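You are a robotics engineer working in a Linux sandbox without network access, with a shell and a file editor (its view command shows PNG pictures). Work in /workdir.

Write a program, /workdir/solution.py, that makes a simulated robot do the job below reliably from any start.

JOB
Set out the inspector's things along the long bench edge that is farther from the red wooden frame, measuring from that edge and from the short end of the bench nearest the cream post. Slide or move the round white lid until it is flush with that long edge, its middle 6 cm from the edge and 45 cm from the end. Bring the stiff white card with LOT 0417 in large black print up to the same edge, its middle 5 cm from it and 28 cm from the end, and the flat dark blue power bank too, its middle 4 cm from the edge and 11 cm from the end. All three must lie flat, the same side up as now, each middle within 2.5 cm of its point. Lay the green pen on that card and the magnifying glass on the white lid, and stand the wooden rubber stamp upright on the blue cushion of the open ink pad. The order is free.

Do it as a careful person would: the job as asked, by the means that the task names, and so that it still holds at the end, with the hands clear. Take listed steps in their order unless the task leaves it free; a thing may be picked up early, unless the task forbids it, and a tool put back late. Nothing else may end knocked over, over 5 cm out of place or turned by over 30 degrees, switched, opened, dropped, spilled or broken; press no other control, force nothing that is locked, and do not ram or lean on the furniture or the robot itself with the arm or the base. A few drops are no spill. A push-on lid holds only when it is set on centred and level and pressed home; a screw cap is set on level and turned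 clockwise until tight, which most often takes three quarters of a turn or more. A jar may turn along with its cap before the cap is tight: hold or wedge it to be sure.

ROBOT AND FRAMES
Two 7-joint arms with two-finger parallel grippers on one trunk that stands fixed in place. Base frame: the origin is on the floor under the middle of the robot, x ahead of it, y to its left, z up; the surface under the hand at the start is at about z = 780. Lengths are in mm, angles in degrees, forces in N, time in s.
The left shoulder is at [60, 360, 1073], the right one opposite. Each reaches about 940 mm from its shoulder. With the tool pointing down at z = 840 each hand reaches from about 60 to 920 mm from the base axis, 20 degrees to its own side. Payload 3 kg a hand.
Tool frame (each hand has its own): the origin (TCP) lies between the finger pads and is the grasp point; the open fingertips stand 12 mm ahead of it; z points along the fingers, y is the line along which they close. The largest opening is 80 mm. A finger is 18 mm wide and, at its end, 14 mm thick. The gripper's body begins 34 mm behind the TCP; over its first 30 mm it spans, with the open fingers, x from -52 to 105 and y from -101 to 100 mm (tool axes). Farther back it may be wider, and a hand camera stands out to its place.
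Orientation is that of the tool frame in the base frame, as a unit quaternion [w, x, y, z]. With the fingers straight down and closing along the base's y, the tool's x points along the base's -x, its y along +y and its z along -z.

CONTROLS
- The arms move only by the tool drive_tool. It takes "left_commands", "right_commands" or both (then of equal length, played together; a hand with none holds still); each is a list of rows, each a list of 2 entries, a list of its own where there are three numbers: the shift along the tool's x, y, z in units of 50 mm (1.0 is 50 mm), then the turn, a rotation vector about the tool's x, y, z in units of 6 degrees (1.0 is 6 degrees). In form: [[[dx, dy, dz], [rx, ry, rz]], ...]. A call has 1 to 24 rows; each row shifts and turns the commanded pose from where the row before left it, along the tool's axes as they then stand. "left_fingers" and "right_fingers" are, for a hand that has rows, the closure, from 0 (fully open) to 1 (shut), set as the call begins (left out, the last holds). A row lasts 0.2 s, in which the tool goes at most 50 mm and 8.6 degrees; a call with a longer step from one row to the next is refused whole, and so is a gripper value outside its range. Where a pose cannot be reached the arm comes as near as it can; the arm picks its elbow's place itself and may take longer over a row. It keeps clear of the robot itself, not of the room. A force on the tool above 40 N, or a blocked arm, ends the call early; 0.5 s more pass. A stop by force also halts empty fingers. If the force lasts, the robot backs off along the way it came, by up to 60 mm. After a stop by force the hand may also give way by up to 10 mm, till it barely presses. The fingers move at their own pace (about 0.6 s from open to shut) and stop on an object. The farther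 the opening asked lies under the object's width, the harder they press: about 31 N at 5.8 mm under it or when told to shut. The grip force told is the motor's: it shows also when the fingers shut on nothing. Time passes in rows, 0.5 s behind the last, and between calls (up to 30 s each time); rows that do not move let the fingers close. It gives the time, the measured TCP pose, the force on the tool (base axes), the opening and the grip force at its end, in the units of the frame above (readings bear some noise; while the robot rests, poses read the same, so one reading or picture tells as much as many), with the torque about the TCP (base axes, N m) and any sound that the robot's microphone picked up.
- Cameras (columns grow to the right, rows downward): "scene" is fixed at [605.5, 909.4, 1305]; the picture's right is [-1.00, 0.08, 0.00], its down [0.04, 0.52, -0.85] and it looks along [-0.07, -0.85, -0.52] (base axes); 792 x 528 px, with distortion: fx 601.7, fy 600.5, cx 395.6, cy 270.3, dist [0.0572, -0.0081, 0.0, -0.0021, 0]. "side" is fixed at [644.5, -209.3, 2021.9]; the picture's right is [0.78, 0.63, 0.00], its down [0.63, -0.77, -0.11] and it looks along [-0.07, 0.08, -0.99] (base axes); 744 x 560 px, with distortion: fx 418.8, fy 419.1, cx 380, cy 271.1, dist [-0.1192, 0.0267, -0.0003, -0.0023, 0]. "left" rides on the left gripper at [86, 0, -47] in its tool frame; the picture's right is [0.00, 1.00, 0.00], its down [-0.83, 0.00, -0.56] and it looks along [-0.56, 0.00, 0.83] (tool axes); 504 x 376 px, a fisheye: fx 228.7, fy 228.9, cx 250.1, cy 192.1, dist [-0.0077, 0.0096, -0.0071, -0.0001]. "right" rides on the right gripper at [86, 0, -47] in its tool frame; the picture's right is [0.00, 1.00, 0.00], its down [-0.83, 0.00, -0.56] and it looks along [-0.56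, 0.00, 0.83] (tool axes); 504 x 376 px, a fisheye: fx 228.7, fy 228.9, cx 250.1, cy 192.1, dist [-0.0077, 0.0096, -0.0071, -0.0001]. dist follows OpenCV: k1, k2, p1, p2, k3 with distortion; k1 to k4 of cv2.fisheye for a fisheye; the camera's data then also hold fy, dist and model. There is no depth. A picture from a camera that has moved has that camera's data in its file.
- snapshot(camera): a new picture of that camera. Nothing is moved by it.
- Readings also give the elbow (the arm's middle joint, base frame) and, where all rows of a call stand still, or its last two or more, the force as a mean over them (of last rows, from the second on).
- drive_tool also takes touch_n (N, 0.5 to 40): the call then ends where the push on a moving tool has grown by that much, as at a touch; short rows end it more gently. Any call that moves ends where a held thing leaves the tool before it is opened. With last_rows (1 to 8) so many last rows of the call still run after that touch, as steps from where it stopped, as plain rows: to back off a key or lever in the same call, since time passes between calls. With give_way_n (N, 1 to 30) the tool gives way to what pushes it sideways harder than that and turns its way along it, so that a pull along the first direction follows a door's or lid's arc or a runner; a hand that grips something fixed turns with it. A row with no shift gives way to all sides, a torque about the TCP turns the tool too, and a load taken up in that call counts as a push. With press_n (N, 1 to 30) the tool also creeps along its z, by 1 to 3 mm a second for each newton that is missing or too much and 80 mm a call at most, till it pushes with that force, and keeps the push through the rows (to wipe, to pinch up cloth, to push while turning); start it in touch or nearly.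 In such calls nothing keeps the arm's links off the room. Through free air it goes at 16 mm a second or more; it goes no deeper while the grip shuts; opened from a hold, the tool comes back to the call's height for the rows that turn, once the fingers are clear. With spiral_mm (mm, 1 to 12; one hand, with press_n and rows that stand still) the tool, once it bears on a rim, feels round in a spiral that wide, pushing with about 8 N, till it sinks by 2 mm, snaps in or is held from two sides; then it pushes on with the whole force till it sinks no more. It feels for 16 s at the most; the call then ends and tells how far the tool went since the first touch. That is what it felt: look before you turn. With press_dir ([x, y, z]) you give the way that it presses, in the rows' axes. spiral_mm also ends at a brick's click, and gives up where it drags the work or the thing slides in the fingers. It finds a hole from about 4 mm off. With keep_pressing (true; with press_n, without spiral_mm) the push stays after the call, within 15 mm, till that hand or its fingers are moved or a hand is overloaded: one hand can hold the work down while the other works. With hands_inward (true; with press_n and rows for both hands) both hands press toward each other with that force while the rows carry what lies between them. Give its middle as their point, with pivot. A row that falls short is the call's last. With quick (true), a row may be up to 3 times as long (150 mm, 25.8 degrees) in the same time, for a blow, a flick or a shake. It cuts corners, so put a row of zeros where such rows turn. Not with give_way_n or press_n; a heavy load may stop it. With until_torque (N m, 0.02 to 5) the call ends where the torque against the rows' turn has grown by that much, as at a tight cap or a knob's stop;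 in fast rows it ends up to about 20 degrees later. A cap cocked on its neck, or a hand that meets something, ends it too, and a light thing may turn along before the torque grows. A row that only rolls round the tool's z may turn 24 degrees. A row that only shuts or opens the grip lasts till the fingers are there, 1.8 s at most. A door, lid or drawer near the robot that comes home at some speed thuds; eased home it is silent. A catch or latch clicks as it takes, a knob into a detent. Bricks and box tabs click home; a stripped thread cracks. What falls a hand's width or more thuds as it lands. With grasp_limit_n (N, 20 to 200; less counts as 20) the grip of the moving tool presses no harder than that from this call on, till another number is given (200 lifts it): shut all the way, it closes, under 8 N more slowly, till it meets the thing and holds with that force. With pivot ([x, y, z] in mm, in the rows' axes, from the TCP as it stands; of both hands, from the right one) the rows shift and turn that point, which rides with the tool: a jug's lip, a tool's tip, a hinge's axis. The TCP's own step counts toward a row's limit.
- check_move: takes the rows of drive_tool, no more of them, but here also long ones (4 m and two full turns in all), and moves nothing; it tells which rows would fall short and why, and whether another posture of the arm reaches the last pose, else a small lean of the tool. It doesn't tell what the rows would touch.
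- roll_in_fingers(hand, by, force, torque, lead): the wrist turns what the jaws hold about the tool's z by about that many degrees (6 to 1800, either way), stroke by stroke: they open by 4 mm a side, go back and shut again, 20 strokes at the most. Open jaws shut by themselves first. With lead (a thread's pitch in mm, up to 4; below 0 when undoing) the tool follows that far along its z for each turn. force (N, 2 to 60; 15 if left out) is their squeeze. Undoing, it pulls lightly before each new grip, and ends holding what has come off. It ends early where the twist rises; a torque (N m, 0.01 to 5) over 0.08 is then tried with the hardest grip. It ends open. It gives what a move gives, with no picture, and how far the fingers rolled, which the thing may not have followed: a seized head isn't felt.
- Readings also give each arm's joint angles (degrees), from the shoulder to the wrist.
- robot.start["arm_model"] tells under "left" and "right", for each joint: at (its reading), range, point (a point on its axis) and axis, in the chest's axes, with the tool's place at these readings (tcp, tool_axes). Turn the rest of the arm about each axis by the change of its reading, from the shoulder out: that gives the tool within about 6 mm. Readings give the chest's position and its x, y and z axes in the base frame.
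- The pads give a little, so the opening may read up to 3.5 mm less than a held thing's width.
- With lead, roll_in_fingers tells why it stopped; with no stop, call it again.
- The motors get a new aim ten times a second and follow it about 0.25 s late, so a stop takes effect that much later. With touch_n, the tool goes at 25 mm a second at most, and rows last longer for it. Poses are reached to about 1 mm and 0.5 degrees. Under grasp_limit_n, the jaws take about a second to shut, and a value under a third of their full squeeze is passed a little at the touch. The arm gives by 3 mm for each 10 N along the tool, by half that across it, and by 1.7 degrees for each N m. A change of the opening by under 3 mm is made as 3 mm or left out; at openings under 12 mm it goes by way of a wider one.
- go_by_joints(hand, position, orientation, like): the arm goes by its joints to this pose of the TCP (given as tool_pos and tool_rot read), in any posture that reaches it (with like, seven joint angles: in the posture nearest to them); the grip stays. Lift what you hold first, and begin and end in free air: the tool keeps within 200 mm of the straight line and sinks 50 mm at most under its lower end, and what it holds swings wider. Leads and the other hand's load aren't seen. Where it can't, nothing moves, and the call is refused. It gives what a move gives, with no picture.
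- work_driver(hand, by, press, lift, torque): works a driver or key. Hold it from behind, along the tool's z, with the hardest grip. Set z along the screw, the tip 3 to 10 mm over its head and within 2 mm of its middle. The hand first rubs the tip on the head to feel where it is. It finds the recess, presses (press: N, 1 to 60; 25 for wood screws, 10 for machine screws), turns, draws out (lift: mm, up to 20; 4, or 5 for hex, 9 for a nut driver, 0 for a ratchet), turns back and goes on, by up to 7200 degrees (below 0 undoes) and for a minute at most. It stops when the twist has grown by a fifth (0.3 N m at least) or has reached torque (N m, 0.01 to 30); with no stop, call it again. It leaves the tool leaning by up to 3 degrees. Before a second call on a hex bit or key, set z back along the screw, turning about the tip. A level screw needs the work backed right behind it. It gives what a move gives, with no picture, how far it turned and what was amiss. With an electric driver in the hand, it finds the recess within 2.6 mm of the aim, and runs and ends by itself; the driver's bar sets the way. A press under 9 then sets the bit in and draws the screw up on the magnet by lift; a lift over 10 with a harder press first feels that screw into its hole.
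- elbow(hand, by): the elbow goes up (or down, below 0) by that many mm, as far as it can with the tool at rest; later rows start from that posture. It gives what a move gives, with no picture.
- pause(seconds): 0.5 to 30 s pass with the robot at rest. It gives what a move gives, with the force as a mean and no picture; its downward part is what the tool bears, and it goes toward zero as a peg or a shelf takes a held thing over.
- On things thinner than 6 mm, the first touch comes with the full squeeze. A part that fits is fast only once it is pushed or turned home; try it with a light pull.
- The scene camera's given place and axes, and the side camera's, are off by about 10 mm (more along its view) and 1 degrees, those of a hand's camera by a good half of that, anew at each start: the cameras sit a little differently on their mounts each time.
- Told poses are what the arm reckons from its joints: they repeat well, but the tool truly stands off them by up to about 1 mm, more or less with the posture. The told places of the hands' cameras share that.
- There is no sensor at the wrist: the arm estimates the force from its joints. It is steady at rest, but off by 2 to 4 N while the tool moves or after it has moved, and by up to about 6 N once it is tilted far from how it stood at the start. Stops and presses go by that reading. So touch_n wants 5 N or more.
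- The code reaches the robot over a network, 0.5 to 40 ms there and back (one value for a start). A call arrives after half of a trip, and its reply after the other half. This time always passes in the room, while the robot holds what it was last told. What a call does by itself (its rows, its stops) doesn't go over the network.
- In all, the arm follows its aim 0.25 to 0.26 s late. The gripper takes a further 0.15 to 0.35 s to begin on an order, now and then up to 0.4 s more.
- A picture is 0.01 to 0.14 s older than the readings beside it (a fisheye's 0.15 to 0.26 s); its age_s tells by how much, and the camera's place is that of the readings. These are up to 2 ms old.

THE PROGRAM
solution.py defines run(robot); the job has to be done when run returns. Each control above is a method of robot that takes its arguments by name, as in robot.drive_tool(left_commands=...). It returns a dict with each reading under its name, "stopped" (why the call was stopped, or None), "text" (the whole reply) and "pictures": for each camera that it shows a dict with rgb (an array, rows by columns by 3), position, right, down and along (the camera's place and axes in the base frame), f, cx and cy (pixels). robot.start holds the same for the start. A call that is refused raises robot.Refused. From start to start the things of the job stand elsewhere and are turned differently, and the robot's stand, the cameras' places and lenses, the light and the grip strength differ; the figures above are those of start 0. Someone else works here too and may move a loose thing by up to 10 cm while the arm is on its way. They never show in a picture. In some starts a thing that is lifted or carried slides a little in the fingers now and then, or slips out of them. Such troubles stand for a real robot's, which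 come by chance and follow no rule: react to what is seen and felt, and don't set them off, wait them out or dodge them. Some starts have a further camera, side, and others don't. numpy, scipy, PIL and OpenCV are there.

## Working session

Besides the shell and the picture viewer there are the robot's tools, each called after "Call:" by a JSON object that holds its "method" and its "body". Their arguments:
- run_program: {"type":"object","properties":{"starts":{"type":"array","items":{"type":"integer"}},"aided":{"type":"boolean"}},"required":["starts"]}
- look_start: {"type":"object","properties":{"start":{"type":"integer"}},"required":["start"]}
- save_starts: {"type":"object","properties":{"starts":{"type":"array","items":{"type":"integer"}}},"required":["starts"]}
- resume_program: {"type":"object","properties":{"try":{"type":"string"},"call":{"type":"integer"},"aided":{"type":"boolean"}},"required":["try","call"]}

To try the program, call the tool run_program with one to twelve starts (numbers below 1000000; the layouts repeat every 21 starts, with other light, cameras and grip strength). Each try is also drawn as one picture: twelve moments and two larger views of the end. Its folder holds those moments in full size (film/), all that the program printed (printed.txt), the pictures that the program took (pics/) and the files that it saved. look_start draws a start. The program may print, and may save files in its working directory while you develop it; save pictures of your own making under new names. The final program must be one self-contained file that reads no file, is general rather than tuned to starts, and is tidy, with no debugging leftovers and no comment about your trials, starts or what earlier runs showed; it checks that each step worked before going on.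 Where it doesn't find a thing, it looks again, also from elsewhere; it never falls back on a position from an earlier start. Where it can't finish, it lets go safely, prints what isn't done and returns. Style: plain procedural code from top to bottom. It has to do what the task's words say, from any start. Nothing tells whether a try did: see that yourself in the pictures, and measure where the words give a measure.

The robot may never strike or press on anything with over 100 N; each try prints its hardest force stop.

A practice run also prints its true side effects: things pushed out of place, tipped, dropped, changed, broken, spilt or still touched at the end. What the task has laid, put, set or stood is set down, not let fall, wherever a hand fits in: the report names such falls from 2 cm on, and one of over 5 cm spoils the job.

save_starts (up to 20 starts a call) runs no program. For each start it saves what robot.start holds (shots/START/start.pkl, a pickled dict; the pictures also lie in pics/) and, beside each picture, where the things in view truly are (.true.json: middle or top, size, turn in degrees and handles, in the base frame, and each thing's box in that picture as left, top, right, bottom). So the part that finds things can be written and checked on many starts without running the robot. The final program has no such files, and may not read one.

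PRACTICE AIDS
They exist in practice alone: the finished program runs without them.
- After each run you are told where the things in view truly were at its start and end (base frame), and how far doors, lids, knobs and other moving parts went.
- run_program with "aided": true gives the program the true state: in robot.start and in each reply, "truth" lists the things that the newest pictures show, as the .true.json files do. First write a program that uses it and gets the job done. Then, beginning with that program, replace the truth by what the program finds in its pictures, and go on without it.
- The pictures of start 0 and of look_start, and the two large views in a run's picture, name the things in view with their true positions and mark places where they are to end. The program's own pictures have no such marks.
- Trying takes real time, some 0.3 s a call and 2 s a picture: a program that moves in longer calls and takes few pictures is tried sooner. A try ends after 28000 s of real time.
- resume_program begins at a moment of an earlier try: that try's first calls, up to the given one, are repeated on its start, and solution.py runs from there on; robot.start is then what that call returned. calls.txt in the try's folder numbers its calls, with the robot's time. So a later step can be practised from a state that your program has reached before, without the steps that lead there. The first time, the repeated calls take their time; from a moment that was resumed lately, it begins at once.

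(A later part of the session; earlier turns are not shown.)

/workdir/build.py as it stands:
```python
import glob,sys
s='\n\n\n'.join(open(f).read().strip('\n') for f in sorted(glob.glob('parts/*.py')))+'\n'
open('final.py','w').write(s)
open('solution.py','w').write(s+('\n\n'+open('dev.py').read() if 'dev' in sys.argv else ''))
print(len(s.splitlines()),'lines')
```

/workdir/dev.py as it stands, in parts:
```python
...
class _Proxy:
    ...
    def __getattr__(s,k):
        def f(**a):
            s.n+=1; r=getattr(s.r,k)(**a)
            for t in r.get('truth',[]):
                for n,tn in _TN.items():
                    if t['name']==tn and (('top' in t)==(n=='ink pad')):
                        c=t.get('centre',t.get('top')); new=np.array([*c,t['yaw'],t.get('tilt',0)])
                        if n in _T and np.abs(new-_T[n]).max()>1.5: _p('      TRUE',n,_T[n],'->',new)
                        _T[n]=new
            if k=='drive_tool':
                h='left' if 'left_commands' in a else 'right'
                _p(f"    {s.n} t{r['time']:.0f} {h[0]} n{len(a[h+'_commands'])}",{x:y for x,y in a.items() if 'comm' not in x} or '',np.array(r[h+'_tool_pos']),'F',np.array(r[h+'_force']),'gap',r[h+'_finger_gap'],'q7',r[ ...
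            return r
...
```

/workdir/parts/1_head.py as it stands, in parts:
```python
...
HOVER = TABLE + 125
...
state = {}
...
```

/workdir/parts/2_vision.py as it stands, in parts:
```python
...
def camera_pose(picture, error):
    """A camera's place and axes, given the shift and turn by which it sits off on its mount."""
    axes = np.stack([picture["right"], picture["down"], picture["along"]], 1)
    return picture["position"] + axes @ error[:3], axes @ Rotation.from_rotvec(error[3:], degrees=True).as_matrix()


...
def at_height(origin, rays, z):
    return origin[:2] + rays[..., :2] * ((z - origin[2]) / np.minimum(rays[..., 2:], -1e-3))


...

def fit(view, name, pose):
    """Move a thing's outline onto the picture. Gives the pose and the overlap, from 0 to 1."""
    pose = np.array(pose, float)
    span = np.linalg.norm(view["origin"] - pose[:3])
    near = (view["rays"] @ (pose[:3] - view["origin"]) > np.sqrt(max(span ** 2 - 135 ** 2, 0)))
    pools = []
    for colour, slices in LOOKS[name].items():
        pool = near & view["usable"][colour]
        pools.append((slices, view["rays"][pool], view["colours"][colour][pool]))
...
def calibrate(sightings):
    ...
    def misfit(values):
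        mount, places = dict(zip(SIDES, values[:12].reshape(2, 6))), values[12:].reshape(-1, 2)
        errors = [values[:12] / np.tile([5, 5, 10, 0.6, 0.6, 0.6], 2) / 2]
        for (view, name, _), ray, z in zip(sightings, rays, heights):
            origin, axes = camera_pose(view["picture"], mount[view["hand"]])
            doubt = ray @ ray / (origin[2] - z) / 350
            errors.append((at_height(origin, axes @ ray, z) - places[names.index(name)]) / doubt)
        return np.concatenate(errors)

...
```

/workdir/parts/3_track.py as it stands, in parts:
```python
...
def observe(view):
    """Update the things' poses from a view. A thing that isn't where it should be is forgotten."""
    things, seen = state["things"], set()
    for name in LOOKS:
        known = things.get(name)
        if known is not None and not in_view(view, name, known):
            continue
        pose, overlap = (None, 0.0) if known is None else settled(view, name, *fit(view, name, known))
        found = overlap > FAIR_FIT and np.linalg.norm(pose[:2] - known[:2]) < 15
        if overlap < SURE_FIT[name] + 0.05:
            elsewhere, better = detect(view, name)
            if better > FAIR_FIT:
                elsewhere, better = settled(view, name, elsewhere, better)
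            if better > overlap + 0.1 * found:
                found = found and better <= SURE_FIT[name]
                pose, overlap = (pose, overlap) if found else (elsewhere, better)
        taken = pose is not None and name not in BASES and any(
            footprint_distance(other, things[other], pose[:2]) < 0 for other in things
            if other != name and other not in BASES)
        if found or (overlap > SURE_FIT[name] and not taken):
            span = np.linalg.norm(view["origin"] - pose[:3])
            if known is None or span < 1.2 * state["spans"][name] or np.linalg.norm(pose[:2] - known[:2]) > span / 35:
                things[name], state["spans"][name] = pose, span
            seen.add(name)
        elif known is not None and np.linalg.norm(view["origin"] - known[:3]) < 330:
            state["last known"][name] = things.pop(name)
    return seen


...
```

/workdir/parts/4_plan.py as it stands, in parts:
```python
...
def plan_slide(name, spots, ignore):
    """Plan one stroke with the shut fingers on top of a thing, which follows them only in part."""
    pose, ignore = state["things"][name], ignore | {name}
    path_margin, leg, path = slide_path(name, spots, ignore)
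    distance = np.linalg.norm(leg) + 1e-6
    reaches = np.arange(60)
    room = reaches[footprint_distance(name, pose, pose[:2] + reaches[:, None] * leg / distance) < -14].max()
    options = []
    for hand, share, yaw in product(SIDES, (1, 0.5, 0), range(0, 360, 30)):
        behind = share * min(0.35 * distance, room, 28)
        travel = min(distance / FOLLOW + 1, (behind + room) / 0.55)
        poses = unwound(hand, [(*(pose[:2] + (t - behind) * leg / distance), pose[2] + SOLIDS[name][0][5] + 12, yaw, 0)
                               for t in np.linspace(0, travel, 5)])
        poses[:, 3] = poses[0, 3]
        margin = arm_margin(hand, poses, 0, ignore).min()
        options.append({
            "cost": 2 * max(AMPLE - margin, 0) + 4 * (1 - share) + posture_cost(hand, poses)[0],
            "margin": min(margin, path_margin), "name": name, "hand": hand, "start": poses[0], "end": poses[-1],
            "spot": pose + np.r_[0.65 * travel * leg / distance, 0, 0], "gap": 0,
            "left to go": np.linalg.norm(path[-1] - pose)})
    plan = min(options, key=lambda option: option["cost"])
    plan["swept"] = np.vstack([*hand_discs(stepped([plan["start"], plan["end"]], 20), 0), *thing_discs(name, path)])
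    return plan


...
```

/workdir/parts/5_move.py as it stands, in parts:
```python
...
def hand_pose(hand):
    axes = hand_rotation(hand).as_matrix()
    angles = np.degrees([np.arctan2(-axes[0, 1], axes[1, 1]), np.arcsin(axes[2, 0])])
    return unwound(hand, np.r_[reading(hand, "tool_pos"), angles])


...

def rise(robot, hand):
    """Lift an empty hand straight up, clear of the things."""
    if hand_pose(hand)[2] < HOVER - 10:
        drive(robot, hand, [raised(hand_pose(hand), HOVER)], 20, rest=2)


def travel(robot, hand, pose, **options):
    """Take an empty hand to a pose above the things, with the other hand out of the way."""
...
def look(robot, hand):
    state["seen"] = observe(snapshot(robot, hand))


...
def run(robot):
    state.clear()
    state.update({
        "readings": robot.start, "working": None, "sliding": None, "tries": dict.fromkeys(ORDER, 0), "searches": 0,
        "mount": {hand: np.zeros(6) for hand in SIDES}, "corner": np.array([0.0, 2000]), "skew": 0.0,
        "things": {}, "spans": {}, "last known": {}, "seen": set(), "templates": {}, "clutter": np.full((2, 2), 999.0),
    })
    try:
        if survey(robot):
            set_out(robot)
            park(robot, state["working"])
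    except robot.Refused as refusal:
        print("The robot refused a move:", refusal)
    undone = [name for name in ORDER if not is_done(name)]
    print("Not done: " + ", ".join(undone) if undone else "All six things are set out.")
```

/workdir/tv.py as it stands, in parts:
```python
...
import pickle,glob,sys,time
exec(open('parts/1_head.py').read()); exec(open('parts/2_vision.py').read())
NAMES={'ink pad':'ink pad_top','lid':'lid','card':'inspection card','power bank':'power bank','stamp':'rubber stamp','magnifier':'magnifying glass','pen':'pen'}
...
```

View /workdir/runs/012_start0/film.png

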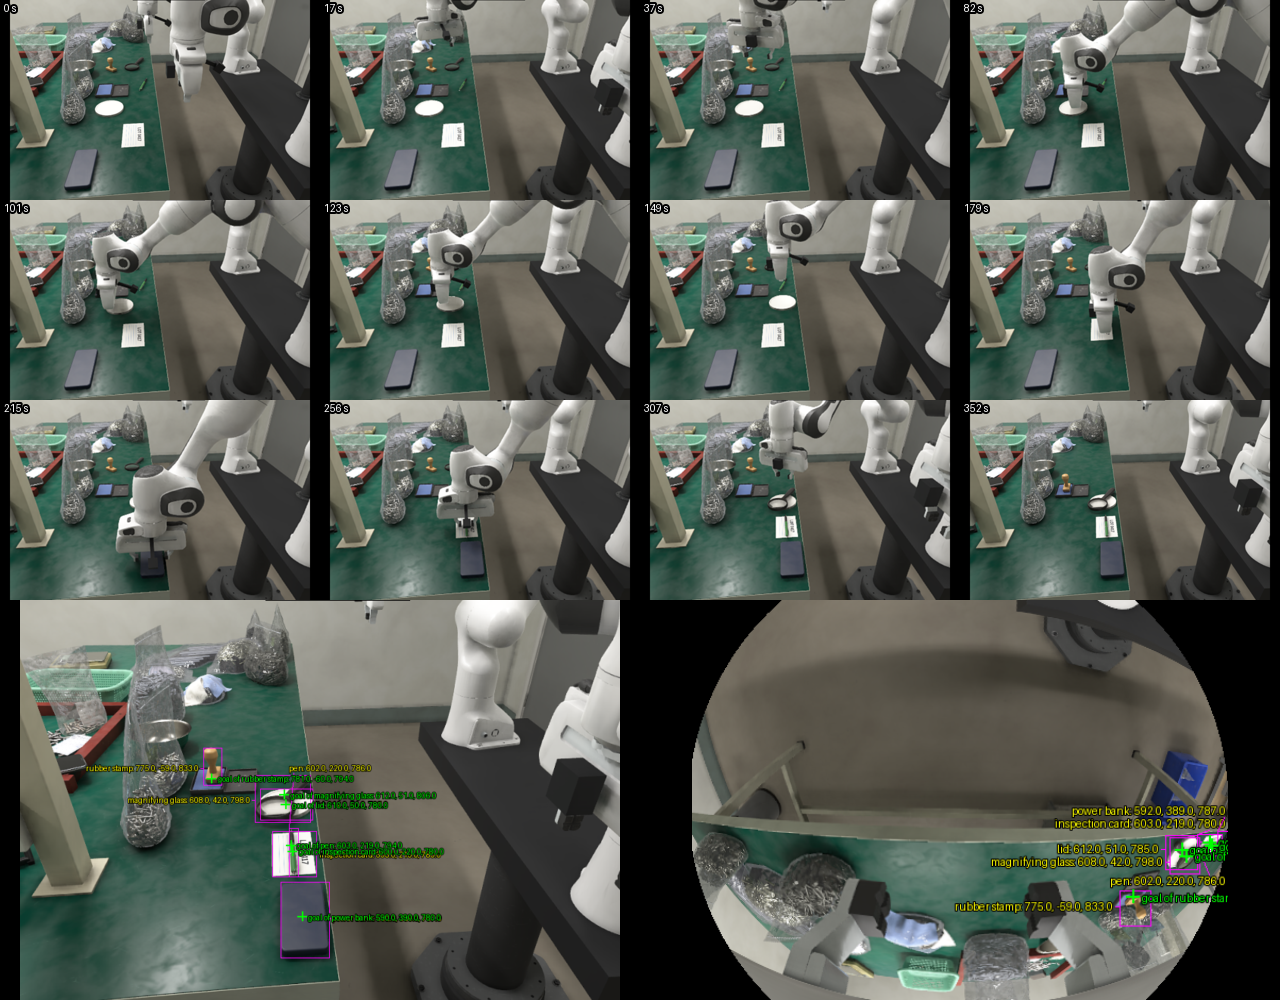

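```bash
cd /workdir && grep -v "^    [0-9].* n[0-9]* *\({'[a-z]*_fingers': [0-9.]*}\)\? *\[.*q7 [-0-9.]* *$" runs/012_start0/dev.txt | sed 's/STOP the force on the tool changed.*/TOUCH/' | cut -c1-200
```

```text
PLAN lid left m11.9 c3.7 from [211.5 404.5] [21.5  0.   0. ] to [110.5 434.8] [21.5  0.   0. ] spot [132.4 428.3] 0  0.1s
  look#0 ink pad [233.2 556.4] z0 y90 e[-1.8  1.6]; lid [199.1 409.2] z0 y-0 e[ 0.1 -1.3]
PLAN lid left m10.5 c2.2 from [212.6 405.2] [21.5 -0.   0. ] to [111.4 434.9] [21.5 -0.   0. ] spot [133.4 428.5] 0  0.1s
    26 t74 l n5 {'touch_n': 9} [764.2  92.7 809.3] F [0.1 0.3 2.4] gap 0.0 q7 17.6  
    27 t77 l n8 {'touch_n': 5} [763.8  92.5 801.8] F [0.1 1.3 1.8] gap 0.0 q7 18.1 STOP stopped in row 8 (left hand): the force on the tool changed by as much as was asked; the c 
      TRUE lid [750.  90. 785.  90.   0.] -> [735.  86. 785.  90.   0.]
      TRUE lid [735.  86. 785.  90.   0.] -> [710.  77. 785.  89.   0.]
  look#1 lid MISSING; card [ 98.  237.5] z0 y90 e[-1.  -1.6]; pen [ 53.6 620.4] z0 y253 e[-0.5 -3.4]
  look#2 lid [158.2 421.8] z0 y-0 e[-0.8 -0.8]
PLAN lid left m10.3 c0.2 from [185.1 414. ] [21.5  0.   0. ] to [ 61.4 449.6] [21.5  0.   0. ] spot [ 77.8 444.9] 0  0.1s
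  look#3 ink pad [233.6 556.5] z0 y89 e[-1.4  1.4]; lid [159.5 421.6] z0 y-0 e[ 0.5 -0.7]
PLAN lid left m9.2 c0.2 from [186.4 413.9] [21.5  0.   0. ] to [ 61.1 449.7] [21.5  0.   0. ] spot [ 78.  444.9] 0  0.1s
    37 t98 l n5 {'touch_n': 9} [737.7  84.  809.7] F [0.8 1.  2. ] gap 0.0 q7 19.4  
    38 t101 l n9 {'touch_n': 5} [737.4  84.  801.7] F [2.  1.5 2.1] gap 0.0 q7 19.4 STOP stopped in row 9 (left hand): the force on the tool changed by as much as was asked; the c 
      TRUE lid [710.  77. 785.  89.   0.] -> [697.  72. 785.  89.   0.]
      TRUE lid [697.  72. 785.  89.   0.] -> [677.  66. 785.  89.   0.]
      TRUE lid [677.  66. 785.  89.   0.] -> [666.  63. 785.  90.   0.]
  look#4 lid MISSING; card [ 97.2 237.8] z0 y90 e[-1.7 -1.9]; pen [ 53.2 619.5] z0 y252 e[-0.8 -2.6]
  look#5 lid [114.6 436.3] z0 y-0 e[-0.4 -1.4]; card [ 98.5 237.7] z0 y90 e[-0.5 -1.8]
PLAN lid left m9.6 c0.2 from [133.7 436.3] [21.5  0.   0. ] to [ 64.5 436.3] [21.5  0.   0. ] spot [ 69.6 436.3] 0  0.1s
    47 t124 l n5 {'touch_n': 9} [684.2  61.3 809.8] F [1.3 1.5 2.9] gap 0.0 q7 22.5  
    48 t126 l n9 {'touch_n': 5} [685.5  61.7 801.9] F [0.4 1.7 3. ] gap 0.0 q7 22.4 STOP stopped in row 9 (left hand): the force on the tool changed by as much as was asked; the c 
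      TRUE lid [666.  63. 785.  90.   0.] -> [626.  64. 785.  91.   0.]
      TRUE lid [626.  64. 785.  91.   0.] -> [617.  64. 785.  91.   0.]
  look#6 lid [ 64.7 434.9] z0 y-0 e[-0.3 -1. ]; card [ 97.5 237.5] z0 y90 e[-1.5 -1.6]; pen [ 53.3 619.9] z0 y252 e[-0.7 -3. ]
PLAN lid left m26.7 c0.2 from [ 66.4 429.6] [21.5  0.   0. ] to [ 60.2 449.4] [21.5  0.   0. ] spot [ 60.7 447.8] 0  0.1s
    54 t141 l n5 {'touch_n': 9} [617.1  68.7 810.3] F [-1.2  1.3  1.9] gap 0.0 q7 24.8  
    55 t143 l n9 {'touch_n': 5} [617.3  68.9 801.7] F [0.9 1.9 1.5] gap 0.0 q7 24.0 STOP stopped in row 9 (left hand): the force on the tool changed by as much as was asked; the c 
      TRUE lid [616.  64. 785.  91.   0.] -> [614.  56. 785.  91.   0.]
  look#7 lid [ 62.6 442.6] z0 y-0 e[-0.4 -0.7]; card [ 97.2 237.7] z0 y90 e[-1.8 -1.7]; pen [ 53.4 619.3] z0 y252 e[-0.6 -2.4]
PLAN lid left m26.7 c0.2 from [ 63.5 440. ] [21.5  0.   0. ] to [ 59.9 450.2] [21.5  0.   0. ] spot [ 60.3 449.2] 0  0.0s
    60 t154 l n5 {'touch_n': 9} [614.4  58.  809.3] F [-0.3 -0.6  2.4] gap 0.0 q7 26.3  
    61 t156 l n8 {'touch_n': 5} [614.1  57.8 801.8] F [-0.7  0.   1.4] gap 0.0 q7 25.8 STOP stopped in row 8 (left hand): the force on the tool changed by as much as was asked; the c 
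      TRUE lid [614.  56. 785.  91.   0.] -> [613.  50. 785.  91.   0.]
  look#8 lid [ 61.  448.5] z0 y-0 e[-0.  -0.6]; card [ 97.3 237.4] z0 y90 e[-1.6 -1.4]; pen [ 53.4 620. ] z0 y252 e[-0.6 -3.1]
PLAN card left m45.4 c0.1 from [113.9 222.4] [12.8  0.   0. ] to [ 54.  276.4] [12.8  0.   0. ] spot [ 58.4 272.4] 90  0.4s
  look#9 card [ 98.1 236.8] z0 y90 e[-0.9 -0.8]
PLAN card left m45.4 c0.1 from [115.  221.6] [12.8 -0.   0. ] to [ 54.1 276.3] [12.8 -0.   0. ] spot [ 58.5 272.3] 90  0.5s
    68 t169 l n6 {'touch_n': 9} [665.8 276.5 801.3] F [-0.4  1.8  2.5] gap 0.0 q7 2.9  
    69 t171 l n9 {'touch_n': 5} [666.  276.5 793.1] F [0.4 1.1 2.1] gap 0.0 q7 2.8 STOP stopped in row 7 (left hand): the force on the tool changed by as much as was asked; the c 
      TRUE card [650. 262. 780.  90.   0.] -> [631. 241. 780.  90.   0.]
      TRUE card [631. 241. 780.  90.   0.] -> [621. 231. 780.  90.   0.]
  look#10 card [ 68.3 268. ] z0 y90 e[-0.7 -1.1]
PLAN power bank left m18.3 c8.7 from [239.7  91.4] [ 15.  -90.3   0. ] to [ 40. 110.] [ 15. -90.   0.] spot [ 40. 110.] 90 ('route', [], 45) 0.3s
  look#11 power bank [240.7  90.3] z0 y90 e[-0.2 -0.4]
PLAN power bank left m18.3 c7.2 from [240.7  90.3] [ 15.  -89.7   0. ] to [ 40. 110.] [ 15. -90.   0.] spot [ 40. 110.] 90 ('route', [], 45) 0.5s
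      TRUE power bank [792. 408. 787.  90.   0.] -> [717. 415. 787.  94.   0.]
    77 t192 l n6 {'touch_n': 9} [791.4 407.2 806.6] F [-2.4 -1.   6.5] gap 80.0 q7 -91.2  
    78 t193 l n8 {'touch_n': 5} [791.  407.2 806.9] F [-0.6 -1.1  7.8] gap 79.8 q7 -91.2 STOP stopped in row 3 (left hand): the force on the tool changed by as much as was asked; the c 
  look#12 power bank [166.8  83.2] z0 y93 e[ 0.9 -0.3]
PLAN power bank left m18.3 c7.2 from [166.8  83.2] [ 15.  -86.9   0. ] to [ 40. 110.] [ 15. -90.   0.] spot [ 40. 110.] 90 ('route', [], 45) 0.3s
  look#13 power bank [166.1  83.9] z0 y94 e[ 0.1 -1. ]
PLAN power bank left m18.3 c7.1 from [166.1  83.9] [ 15.  -85.9   0. ] to [ 40. 110.] [ 15. -90.   0.] spot [ 40. 110.] 90 ('route', [], 45) 0.3s
    84 t203 l n6 {'touch_n': 9} [717.5 413.9 802.7] F [0.8 1.5 2.9] gap 79.8 q7 -88.0  
    85 t204 l n6 {'touch_n': 5} [716.8 413.7 795.6] F [0.9 0.4 1.6] gap 79.8 q7 -87.9  
      TRUE power bank [716. 414. 788.  94.   0.] -> [716. 415. 816.  94.   0.]
      TRUE power bank [716. 415. 816.  94.   0.] -> [591. 389. 816.  89.   0.]
      TRUE power bank [591. 389. 816.  89.   0.] -> [591. 389. 795.  89.   0.]
    89 t211 l n2 {'touch_n': 9} [591.  388.  803.4] F [ 1.7  2.2 -1.6] gap 67.9 q7 -88.7  
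      TRUE power bank [591. 389. 795.  89.   0.] -> [592. 389. 788.  89.   0.]
    90 t213 l n9 {'touch_n': 5} [591.7 388.1 795.8] F [ 2.   3.3 -1.2] gap 67.9 q7 -88.7 STOP stopped in row 8 (left hand): the force on the tool changed by as much as was asked; the c 
  look#14 power bank [ 40.4 109.6] z0 y90 e[-0.5 -0.7]
PLAN card left m28.8 c0.6 from [ 74.7 263.9] [ 12.8 -90.    0. ] to [ 51.  279.4] [ 12.8 -90.    0. ] spot [ 52.9 278.1] 90  0.0s
  look#15 card [ 68.9 267.6] z0 y90 e[-0.1 -0.7]
PLAN card left m28.5 c0.6 from [ 75.5 263.3] [ 12.8 -90.    0. ] to [ 51.1 279.3] [ 12.8 -90.    0. ] spot [ 53. 278.] 90  0.0s
    97 t225 l n6 {'touch_n': 9} [626.6 234.9 800.6] F [ 1.7 -1.3  1. ] gap 0.0 q7 -70.8  
    98 t227 l n8 {'touch_n': 5} [626.7 234.7 793. ] F [ 1.4 -0.8  1.3] gap 0.0 q7 -70.5 STOP stopped in row 7 (left hand): the force on the tool changed by as much as was asked; the c 
      TRUE card [620. 231. 780.  90.   0.] -> [604. 219. 780.  91.   0.]
  look#16 card [ 51.7 280. ] z0 y91 e[-0.3 -1. ]
PLAN pen left m22.2 c8.4 from [ 53.4 620. ] [  14.  -107.9    0. ] to [ 51.7 280. ] [ 14.8 -89.4   0. ] spot [ 51.7 280. ] 271 ('route', [], 44) 0.4s
  look#17 pen [ 54.4 619.6] z0 y253 e[ 0.4 -2.7]
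PLAN pen left m22.2 c7.5 from [ 54.4 619.6] [  14.  -107.1    0. ] to [ 51.7 280. ] [ 14.8 -89.4   0. ] spot [ 51.7 280. ] 271 ('route', [], 44) 0.4s
    105 t242 l n6 {'touch_n': 9} [ 604.5 -121.5  801.7] F [1.7 1.  1.6] gap 36.0 q7 -56.3  
    106 t244 l n6 {'touch_n': 5} [ 606.1 -121.5  794.2] F [1.1 1.1 2.8] gap 36.0 q7 -55.6  
      TRUE pen [ 605. -119.  785. -107.    0.] -> [ 606. -119.  785. -107.    3.]
      TRUE pen [ 606. -119.  785. -107.    3.] -> [ 605. -120.  815. -107.    3.]
      TRUE pen [ 605. -120.  815. -107.    3.] -> [603. 220. 815. -90.   3.]
      TRUE pen [603. 220. 815. -90.   3.] -> [601. 220. 794. -89.   3.]
    110 t252 l n2 {'touch_n': 9} [602.5 217.9 802.3] F [0.3 1.4 2.1] gap 8.7 q7 -65.2  
      TRUE pen [601. 220. 794. -89.   3.] -> [602. 220. 786. -89.   3.]
    111 t254 l n9 {'touch_n': 5} [602.6 217.8 794.6] F [0.2 2.2 2.5] gap 8.7 q7 -64.5 STOP stopped in row 8 (left hand): the force on the tool changed by as much as was asked; the c 
      TRUE pen [602. 220. 786. -89.   3.] -> [602. 220. 786. -89.   0.]
  look#18 card [ 51.8 280.1] z0 y91 e[-0.2 -1.2]; pen [ 51.5 281.3] z1 y270 e[ 0.5 -3.3]
PLAN magnifier right m22.6 c9.5 from [ 89.2 881.4] [14.  64.3  0. ] to [ 53.  462.3] [23.5 60.   0. ] spot [ 57.  455.4] 60 ('route', [], 44) 0.6s
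  look#19 magnifier [ 91.6 874.7] z0 y65 e[-1.4  0.2]
PLAN magnifier right m22.6 c7.5 from [ 88.2 882. ] [14.  64.9  0. ] to [ 53.  462.3] [23.5 60.   0. ] spot [ 57.  455.4] 60 ('route', [], 44) 0.6s
    119 t272 r n6 {'touch_n': 9} [ 638.6 -384.   801.8] F [ 1.4 -1.1 -0.5] gap 43.9 q7 -71.4  
    120 t274 r n6 {'touch_n': 5} [ 639.2 -384.3  794.2] F [ 2.4 -0.4 -0.3] gap 43.9 q7 -71.5  
      TRUE magnifier [ 643. -376.  789.   64.    0.] -> [ 643. -376.  818.   65.    0.]
      TRUE magnifier [ 643. -376.  818.   65.    0.] -> [ 635. -350.  789.   64.    0.]
    123 t278 r n24  [ 633.6 -316.3  823.7] F [ 2.5 -2.2 -0.6] gap 0.0 q7 -62.6 STOP stopped in row 4 (right hand): the held thing left the tool; the commanded pose is now the 
  look#20 magnifier [ 83.  847.6] z0 y64 e[-1.1  0.3]
PLAN magnifier right m22.6 c7.4 from [ 79.5 854.8] [14.  64.1  0. ] to [ 53.  462.3] [23.5 60.   0. ] spot [ 57.  455.4] 60 ('route', [], 44) 0.7s
  look#21 magnifier [ 83.3 846.8] z0 y64 e[-0.7  1.1]
PLAN magnifier right m22.6 c7.4 from [ 79.8 854. ] [14.  64.1  0. ] to [ 53.  462.3] [23.5 60.   0. ] spot [ 57.  455.4] 60 ('route', [], 44) 0.4s
    130 t291 r n6 {'touch_n': 9} [ 630.8 -355.9  801.5] F [ 1.5 -1.7  0.7] gap 43.9 q7 -66.7  
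    131 t292 r n6 {'touch_n': 5} [ 631.2 -356.   793.3] F [ 0.6 -1.8  0.5] gap 43.9 q7 -67.4  
      TRUE magnifier [ 635. -349.  789.   64.    1.] -> [ 634. -350.  819.   64.    4.]
      TRUE magnifier [ 634. -350.  819.   64.    4.] -> [607.  42. 820.  60.   3.]
      TRUE magnifier [607.  42. 820.  60.   3.] -> [609.  42. 807.  60.   4.]
    135 t301 r n1 {'touch_n': 9} [604.9  35.6 812. ] F [ 1.4 -2.6 -0.2] gap 16.9 q7 -25.3  
      TRUE magnifier [609.  42. 807.  60.   4.] -> [608.  42. 798.  60.   0.]
    136 t304 r n16 {'touch_n': 5} [604.1  35.7 802.4] F [ 0.5 -3.   2. ] gap 16.9 q7 -24.9 STOP stopped in row 10 (right hand): the force on the tool changed by as much as was asked; the 
  look#22 ink pad [230.6 556.3] z0 y89 e[-4.5  1.6]; lid [ 61.  445.8] z0 y-0 e[0.  1.2]; magnifier [ 53.3 456.6] z10 y60 e[-3.7 -0.7]
PLAN stamp right m10.4 c28.9 from [230.4 800.5] [ 59.7  74.8 -25. ] to [226.6 556.3] [ 73.7  29.4 -25. ] spot [226.6 556.3] 89 ('route', [[140.0, 800.0], [140.0, 556.0]], 90) 0.5s
  look#23 stamp [229.3 800. ] z0 y135 e[0.2 2.9]
PLAN stamp right m10.4 c27.3 from [229.3 800. ] [ 59.7  74.6 -25. ] to [226.6 556.3] [ 73.7  29.4 -25. ] spot [226.6 556.3] 89 ('route', [[140.0, 800.0], [140.0, 556.0]], 90) 0.5s
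    143 t317 r n3 {'touch_n': 9} [ 779.2 -301.9  847. ] F [ 2.6 -1.4  1.1] gap 55.9 q7 -93.7  
    144 t318 r n5 {'touch_n': 5} [ 780.5 -302.6  840.1] F [ 1.2 -2.7  1.6] gap 55.9 q7 -94.3  
      TRUE stamp [ 780. -305.  819.  -44.    0.] -> [ 780. -305.  848.  -44.    1.]
      TRUE stamp [ 780. -305.  848.  -44.    1.] -> [775. -59. 848. -89.   0.]
      TRUE stamp [775. -59. 848. -89.   0.] -> [775. -60. 841. -90.   1.]
    148 t328 r n1 {'touch_n': 9} [777.4 -58.4 862.3] F [ 2.1 -2.5  0.2] gap 29.6 q7 -24.5  
      TRUE stamp [775. -60. 841. -90.   1.] -> [775. -59. 833. -90.   0.]
    149 t330 r n19 {'touch_n': 5} [777.5 -57.9 854.2] F [ 1.  -3.1  2.6] gap 29.6 q7 -24.6 STOP stopped in row 9 (right hand): the force on the tool changed by as much as was asked; the  
  look#24 stamp [225.6 555.5] z14 y89 e[1.6 1.4]
PLAN none
  look#25 ink pad [234.5 558.5] z0 y90 e[-0.5 -0.6]
  look#26 ink pad [234.  557.4] z0 y89 e[-1.1  0.6]
  look#27 
PLAN none
```

```bash
cd /workdir && python3 - <<'E'
s=open('parts/3_track.py').read()
s=s.replace('''            span = np.linalg.norm(view["origin"] - pose[:3])
            if known is None or span < 1.2 * state["spans"][name] or np.linalg.norm(pose[:2] - known[:2]) > span / 35:
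                things[name], state["spans"][name] = pose, span
''','''            error = doubt(view, pose)
            if known is None or error < 1.2 * state["doubts"][name] or np.linalg.norm(pose[:2] - known[:2]) > 4 + 6 * error:
                things[name], state["doubts"][name] = pose, error
''')
open('parts/3_track.py','w').write(s)
s=open('parts/2_vision.py').read()
s=s.replace('''def fit(view''','''def doubt(view, pose):
    """About how far off a place may be that is measured in this view."""
    sight = view["origin"] - pose[:3]
    return sight @ sight / sight[2] / 350


def fit(view''')
s=s.replace('''        for (view, name, _), ray, z in zip(sightings, rays, heights):
            origin, axes = camera_pose(view["picture"], mount[view["hand"]])
            doubt = ray @ ray / (origin[2] - z) / 350
            errors.append((at_height(origin, axes @ ray, z) - places[names.index(name)]) / doubt)
''','''        for (view, name, pose), ray, z in zip(sightings, rays, heights):
            origin, axes = camera_pose(view["picture"], mount[view["hand"]])
            errors.append((at_height(origin, axes @ ray, z) - places[names.index(name)]) / doubt(view, pose))
''')
open('parts/2_vision.py','w').write(s)
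s=open('parts/5_move.py').read()
s=s.replace('''        span = np.linalg.norm(view["origin"] - pose[:3])
        if span < state["spans"].get(name, np.inf):
            state["things"][name], state["spans"][name] = fit(view, name, pose)[0], span
''','''        if doubt(view, pose) < state["doubts"].get(name, np.inf):
            state["things"][name], state["doubts"][name] = fit(view, name, pose)[0], doubt(view, pose)
''').replace('"spans"','"doubts"')
s=s.replace('''        rise(robot, hand)
    look(robot, hand)
''','''        travel(robot, hand, np.r_[state["things"][name][:2], HOVER, hand_pose(hand)[3:]])
    look(robot, hand)
''')
open('parts/5_move.py','w').write(s)
s=open('parts/4_plan.py').read()
s=s.replace("0.65 * travel","0.55 * travel")
open('parts/4_plan.py','w').write(s)
s=open('dev.py').read()
s=s.replace("('STOP '+r['stopped'][:90]) if r['stopped'] else ''","('TOUCH' if 'as was asked' in r['stopped'] else 'STOP '+r['stopped'][:110]) if r['stopped'] else ''")
open('dev.py','w').write(s)
E
cat > ev.py <<'E'
"""summary of runs: python3 ev.py 013"""
import sys,glob,re,pickle,numpy as np
for d in sorted(glob.glob(f'runs/{sys.argv[1]}_start*'),key=lambda d:int(d.split('start')[1])):
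    L=open(d+'/dev.txt').read().splitlines(); ev=[]; last=''
    for i,l in enumerate(L):
        if l.startswith('PLAN'): last=l.split()[1]
        if 'STOP' in l: ev.append(f"{l.split()[0]}:{last}:"+('SLIP' if 'left the tool' in l else l.split('STOP')[1][:90]))
        if "'touch_n': 9" in l and 'TOUCH' in l: ev.append(f"{l.split()[0]}:{last}:early")
        for m in re.findall(r'(\w+) MISSING',l): 
            if not ev or ev[-1]!='miss:'+m: ev.append('miss:'+m)
        m=re.match(r'\s+TRUE (.*?) \[(.*?)\] -> \[(.*?)\]',l)
        if m:
            a,b=(np.array(x.split(),float) for x in m.group(2,3))
            if b[4]>10: ev.append(f'TILT {m.group(1)} {b[4]}')
            if not m.group(1).startswith(last): ev.append(f'moved {m.group(1)} {np.linalg.norm((a-b)[:2]):.0f}mm {b[3]-a[3]:.0f}deg')
        if l.startswith('  look'):
            for n,e in re.findall(r'([a-z ]+) \[[^\]]*\] z\S+ y\S+ e\[([^\]]*)\]',l):
                e=np.linalg.norm(np.array(e.split(),float))
                if e>6: ev.append(f'{l.split()[0]} err{n} {e:.0f}')
    print(d[5:],open(d+'/printed.txt').read().strip().replace('\n',' ').replace('All six things are set out.','OK')[-110:],'|',' '.join(ev)[:500])
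E
python3 build.py dev
```

```text
1015 lines
```

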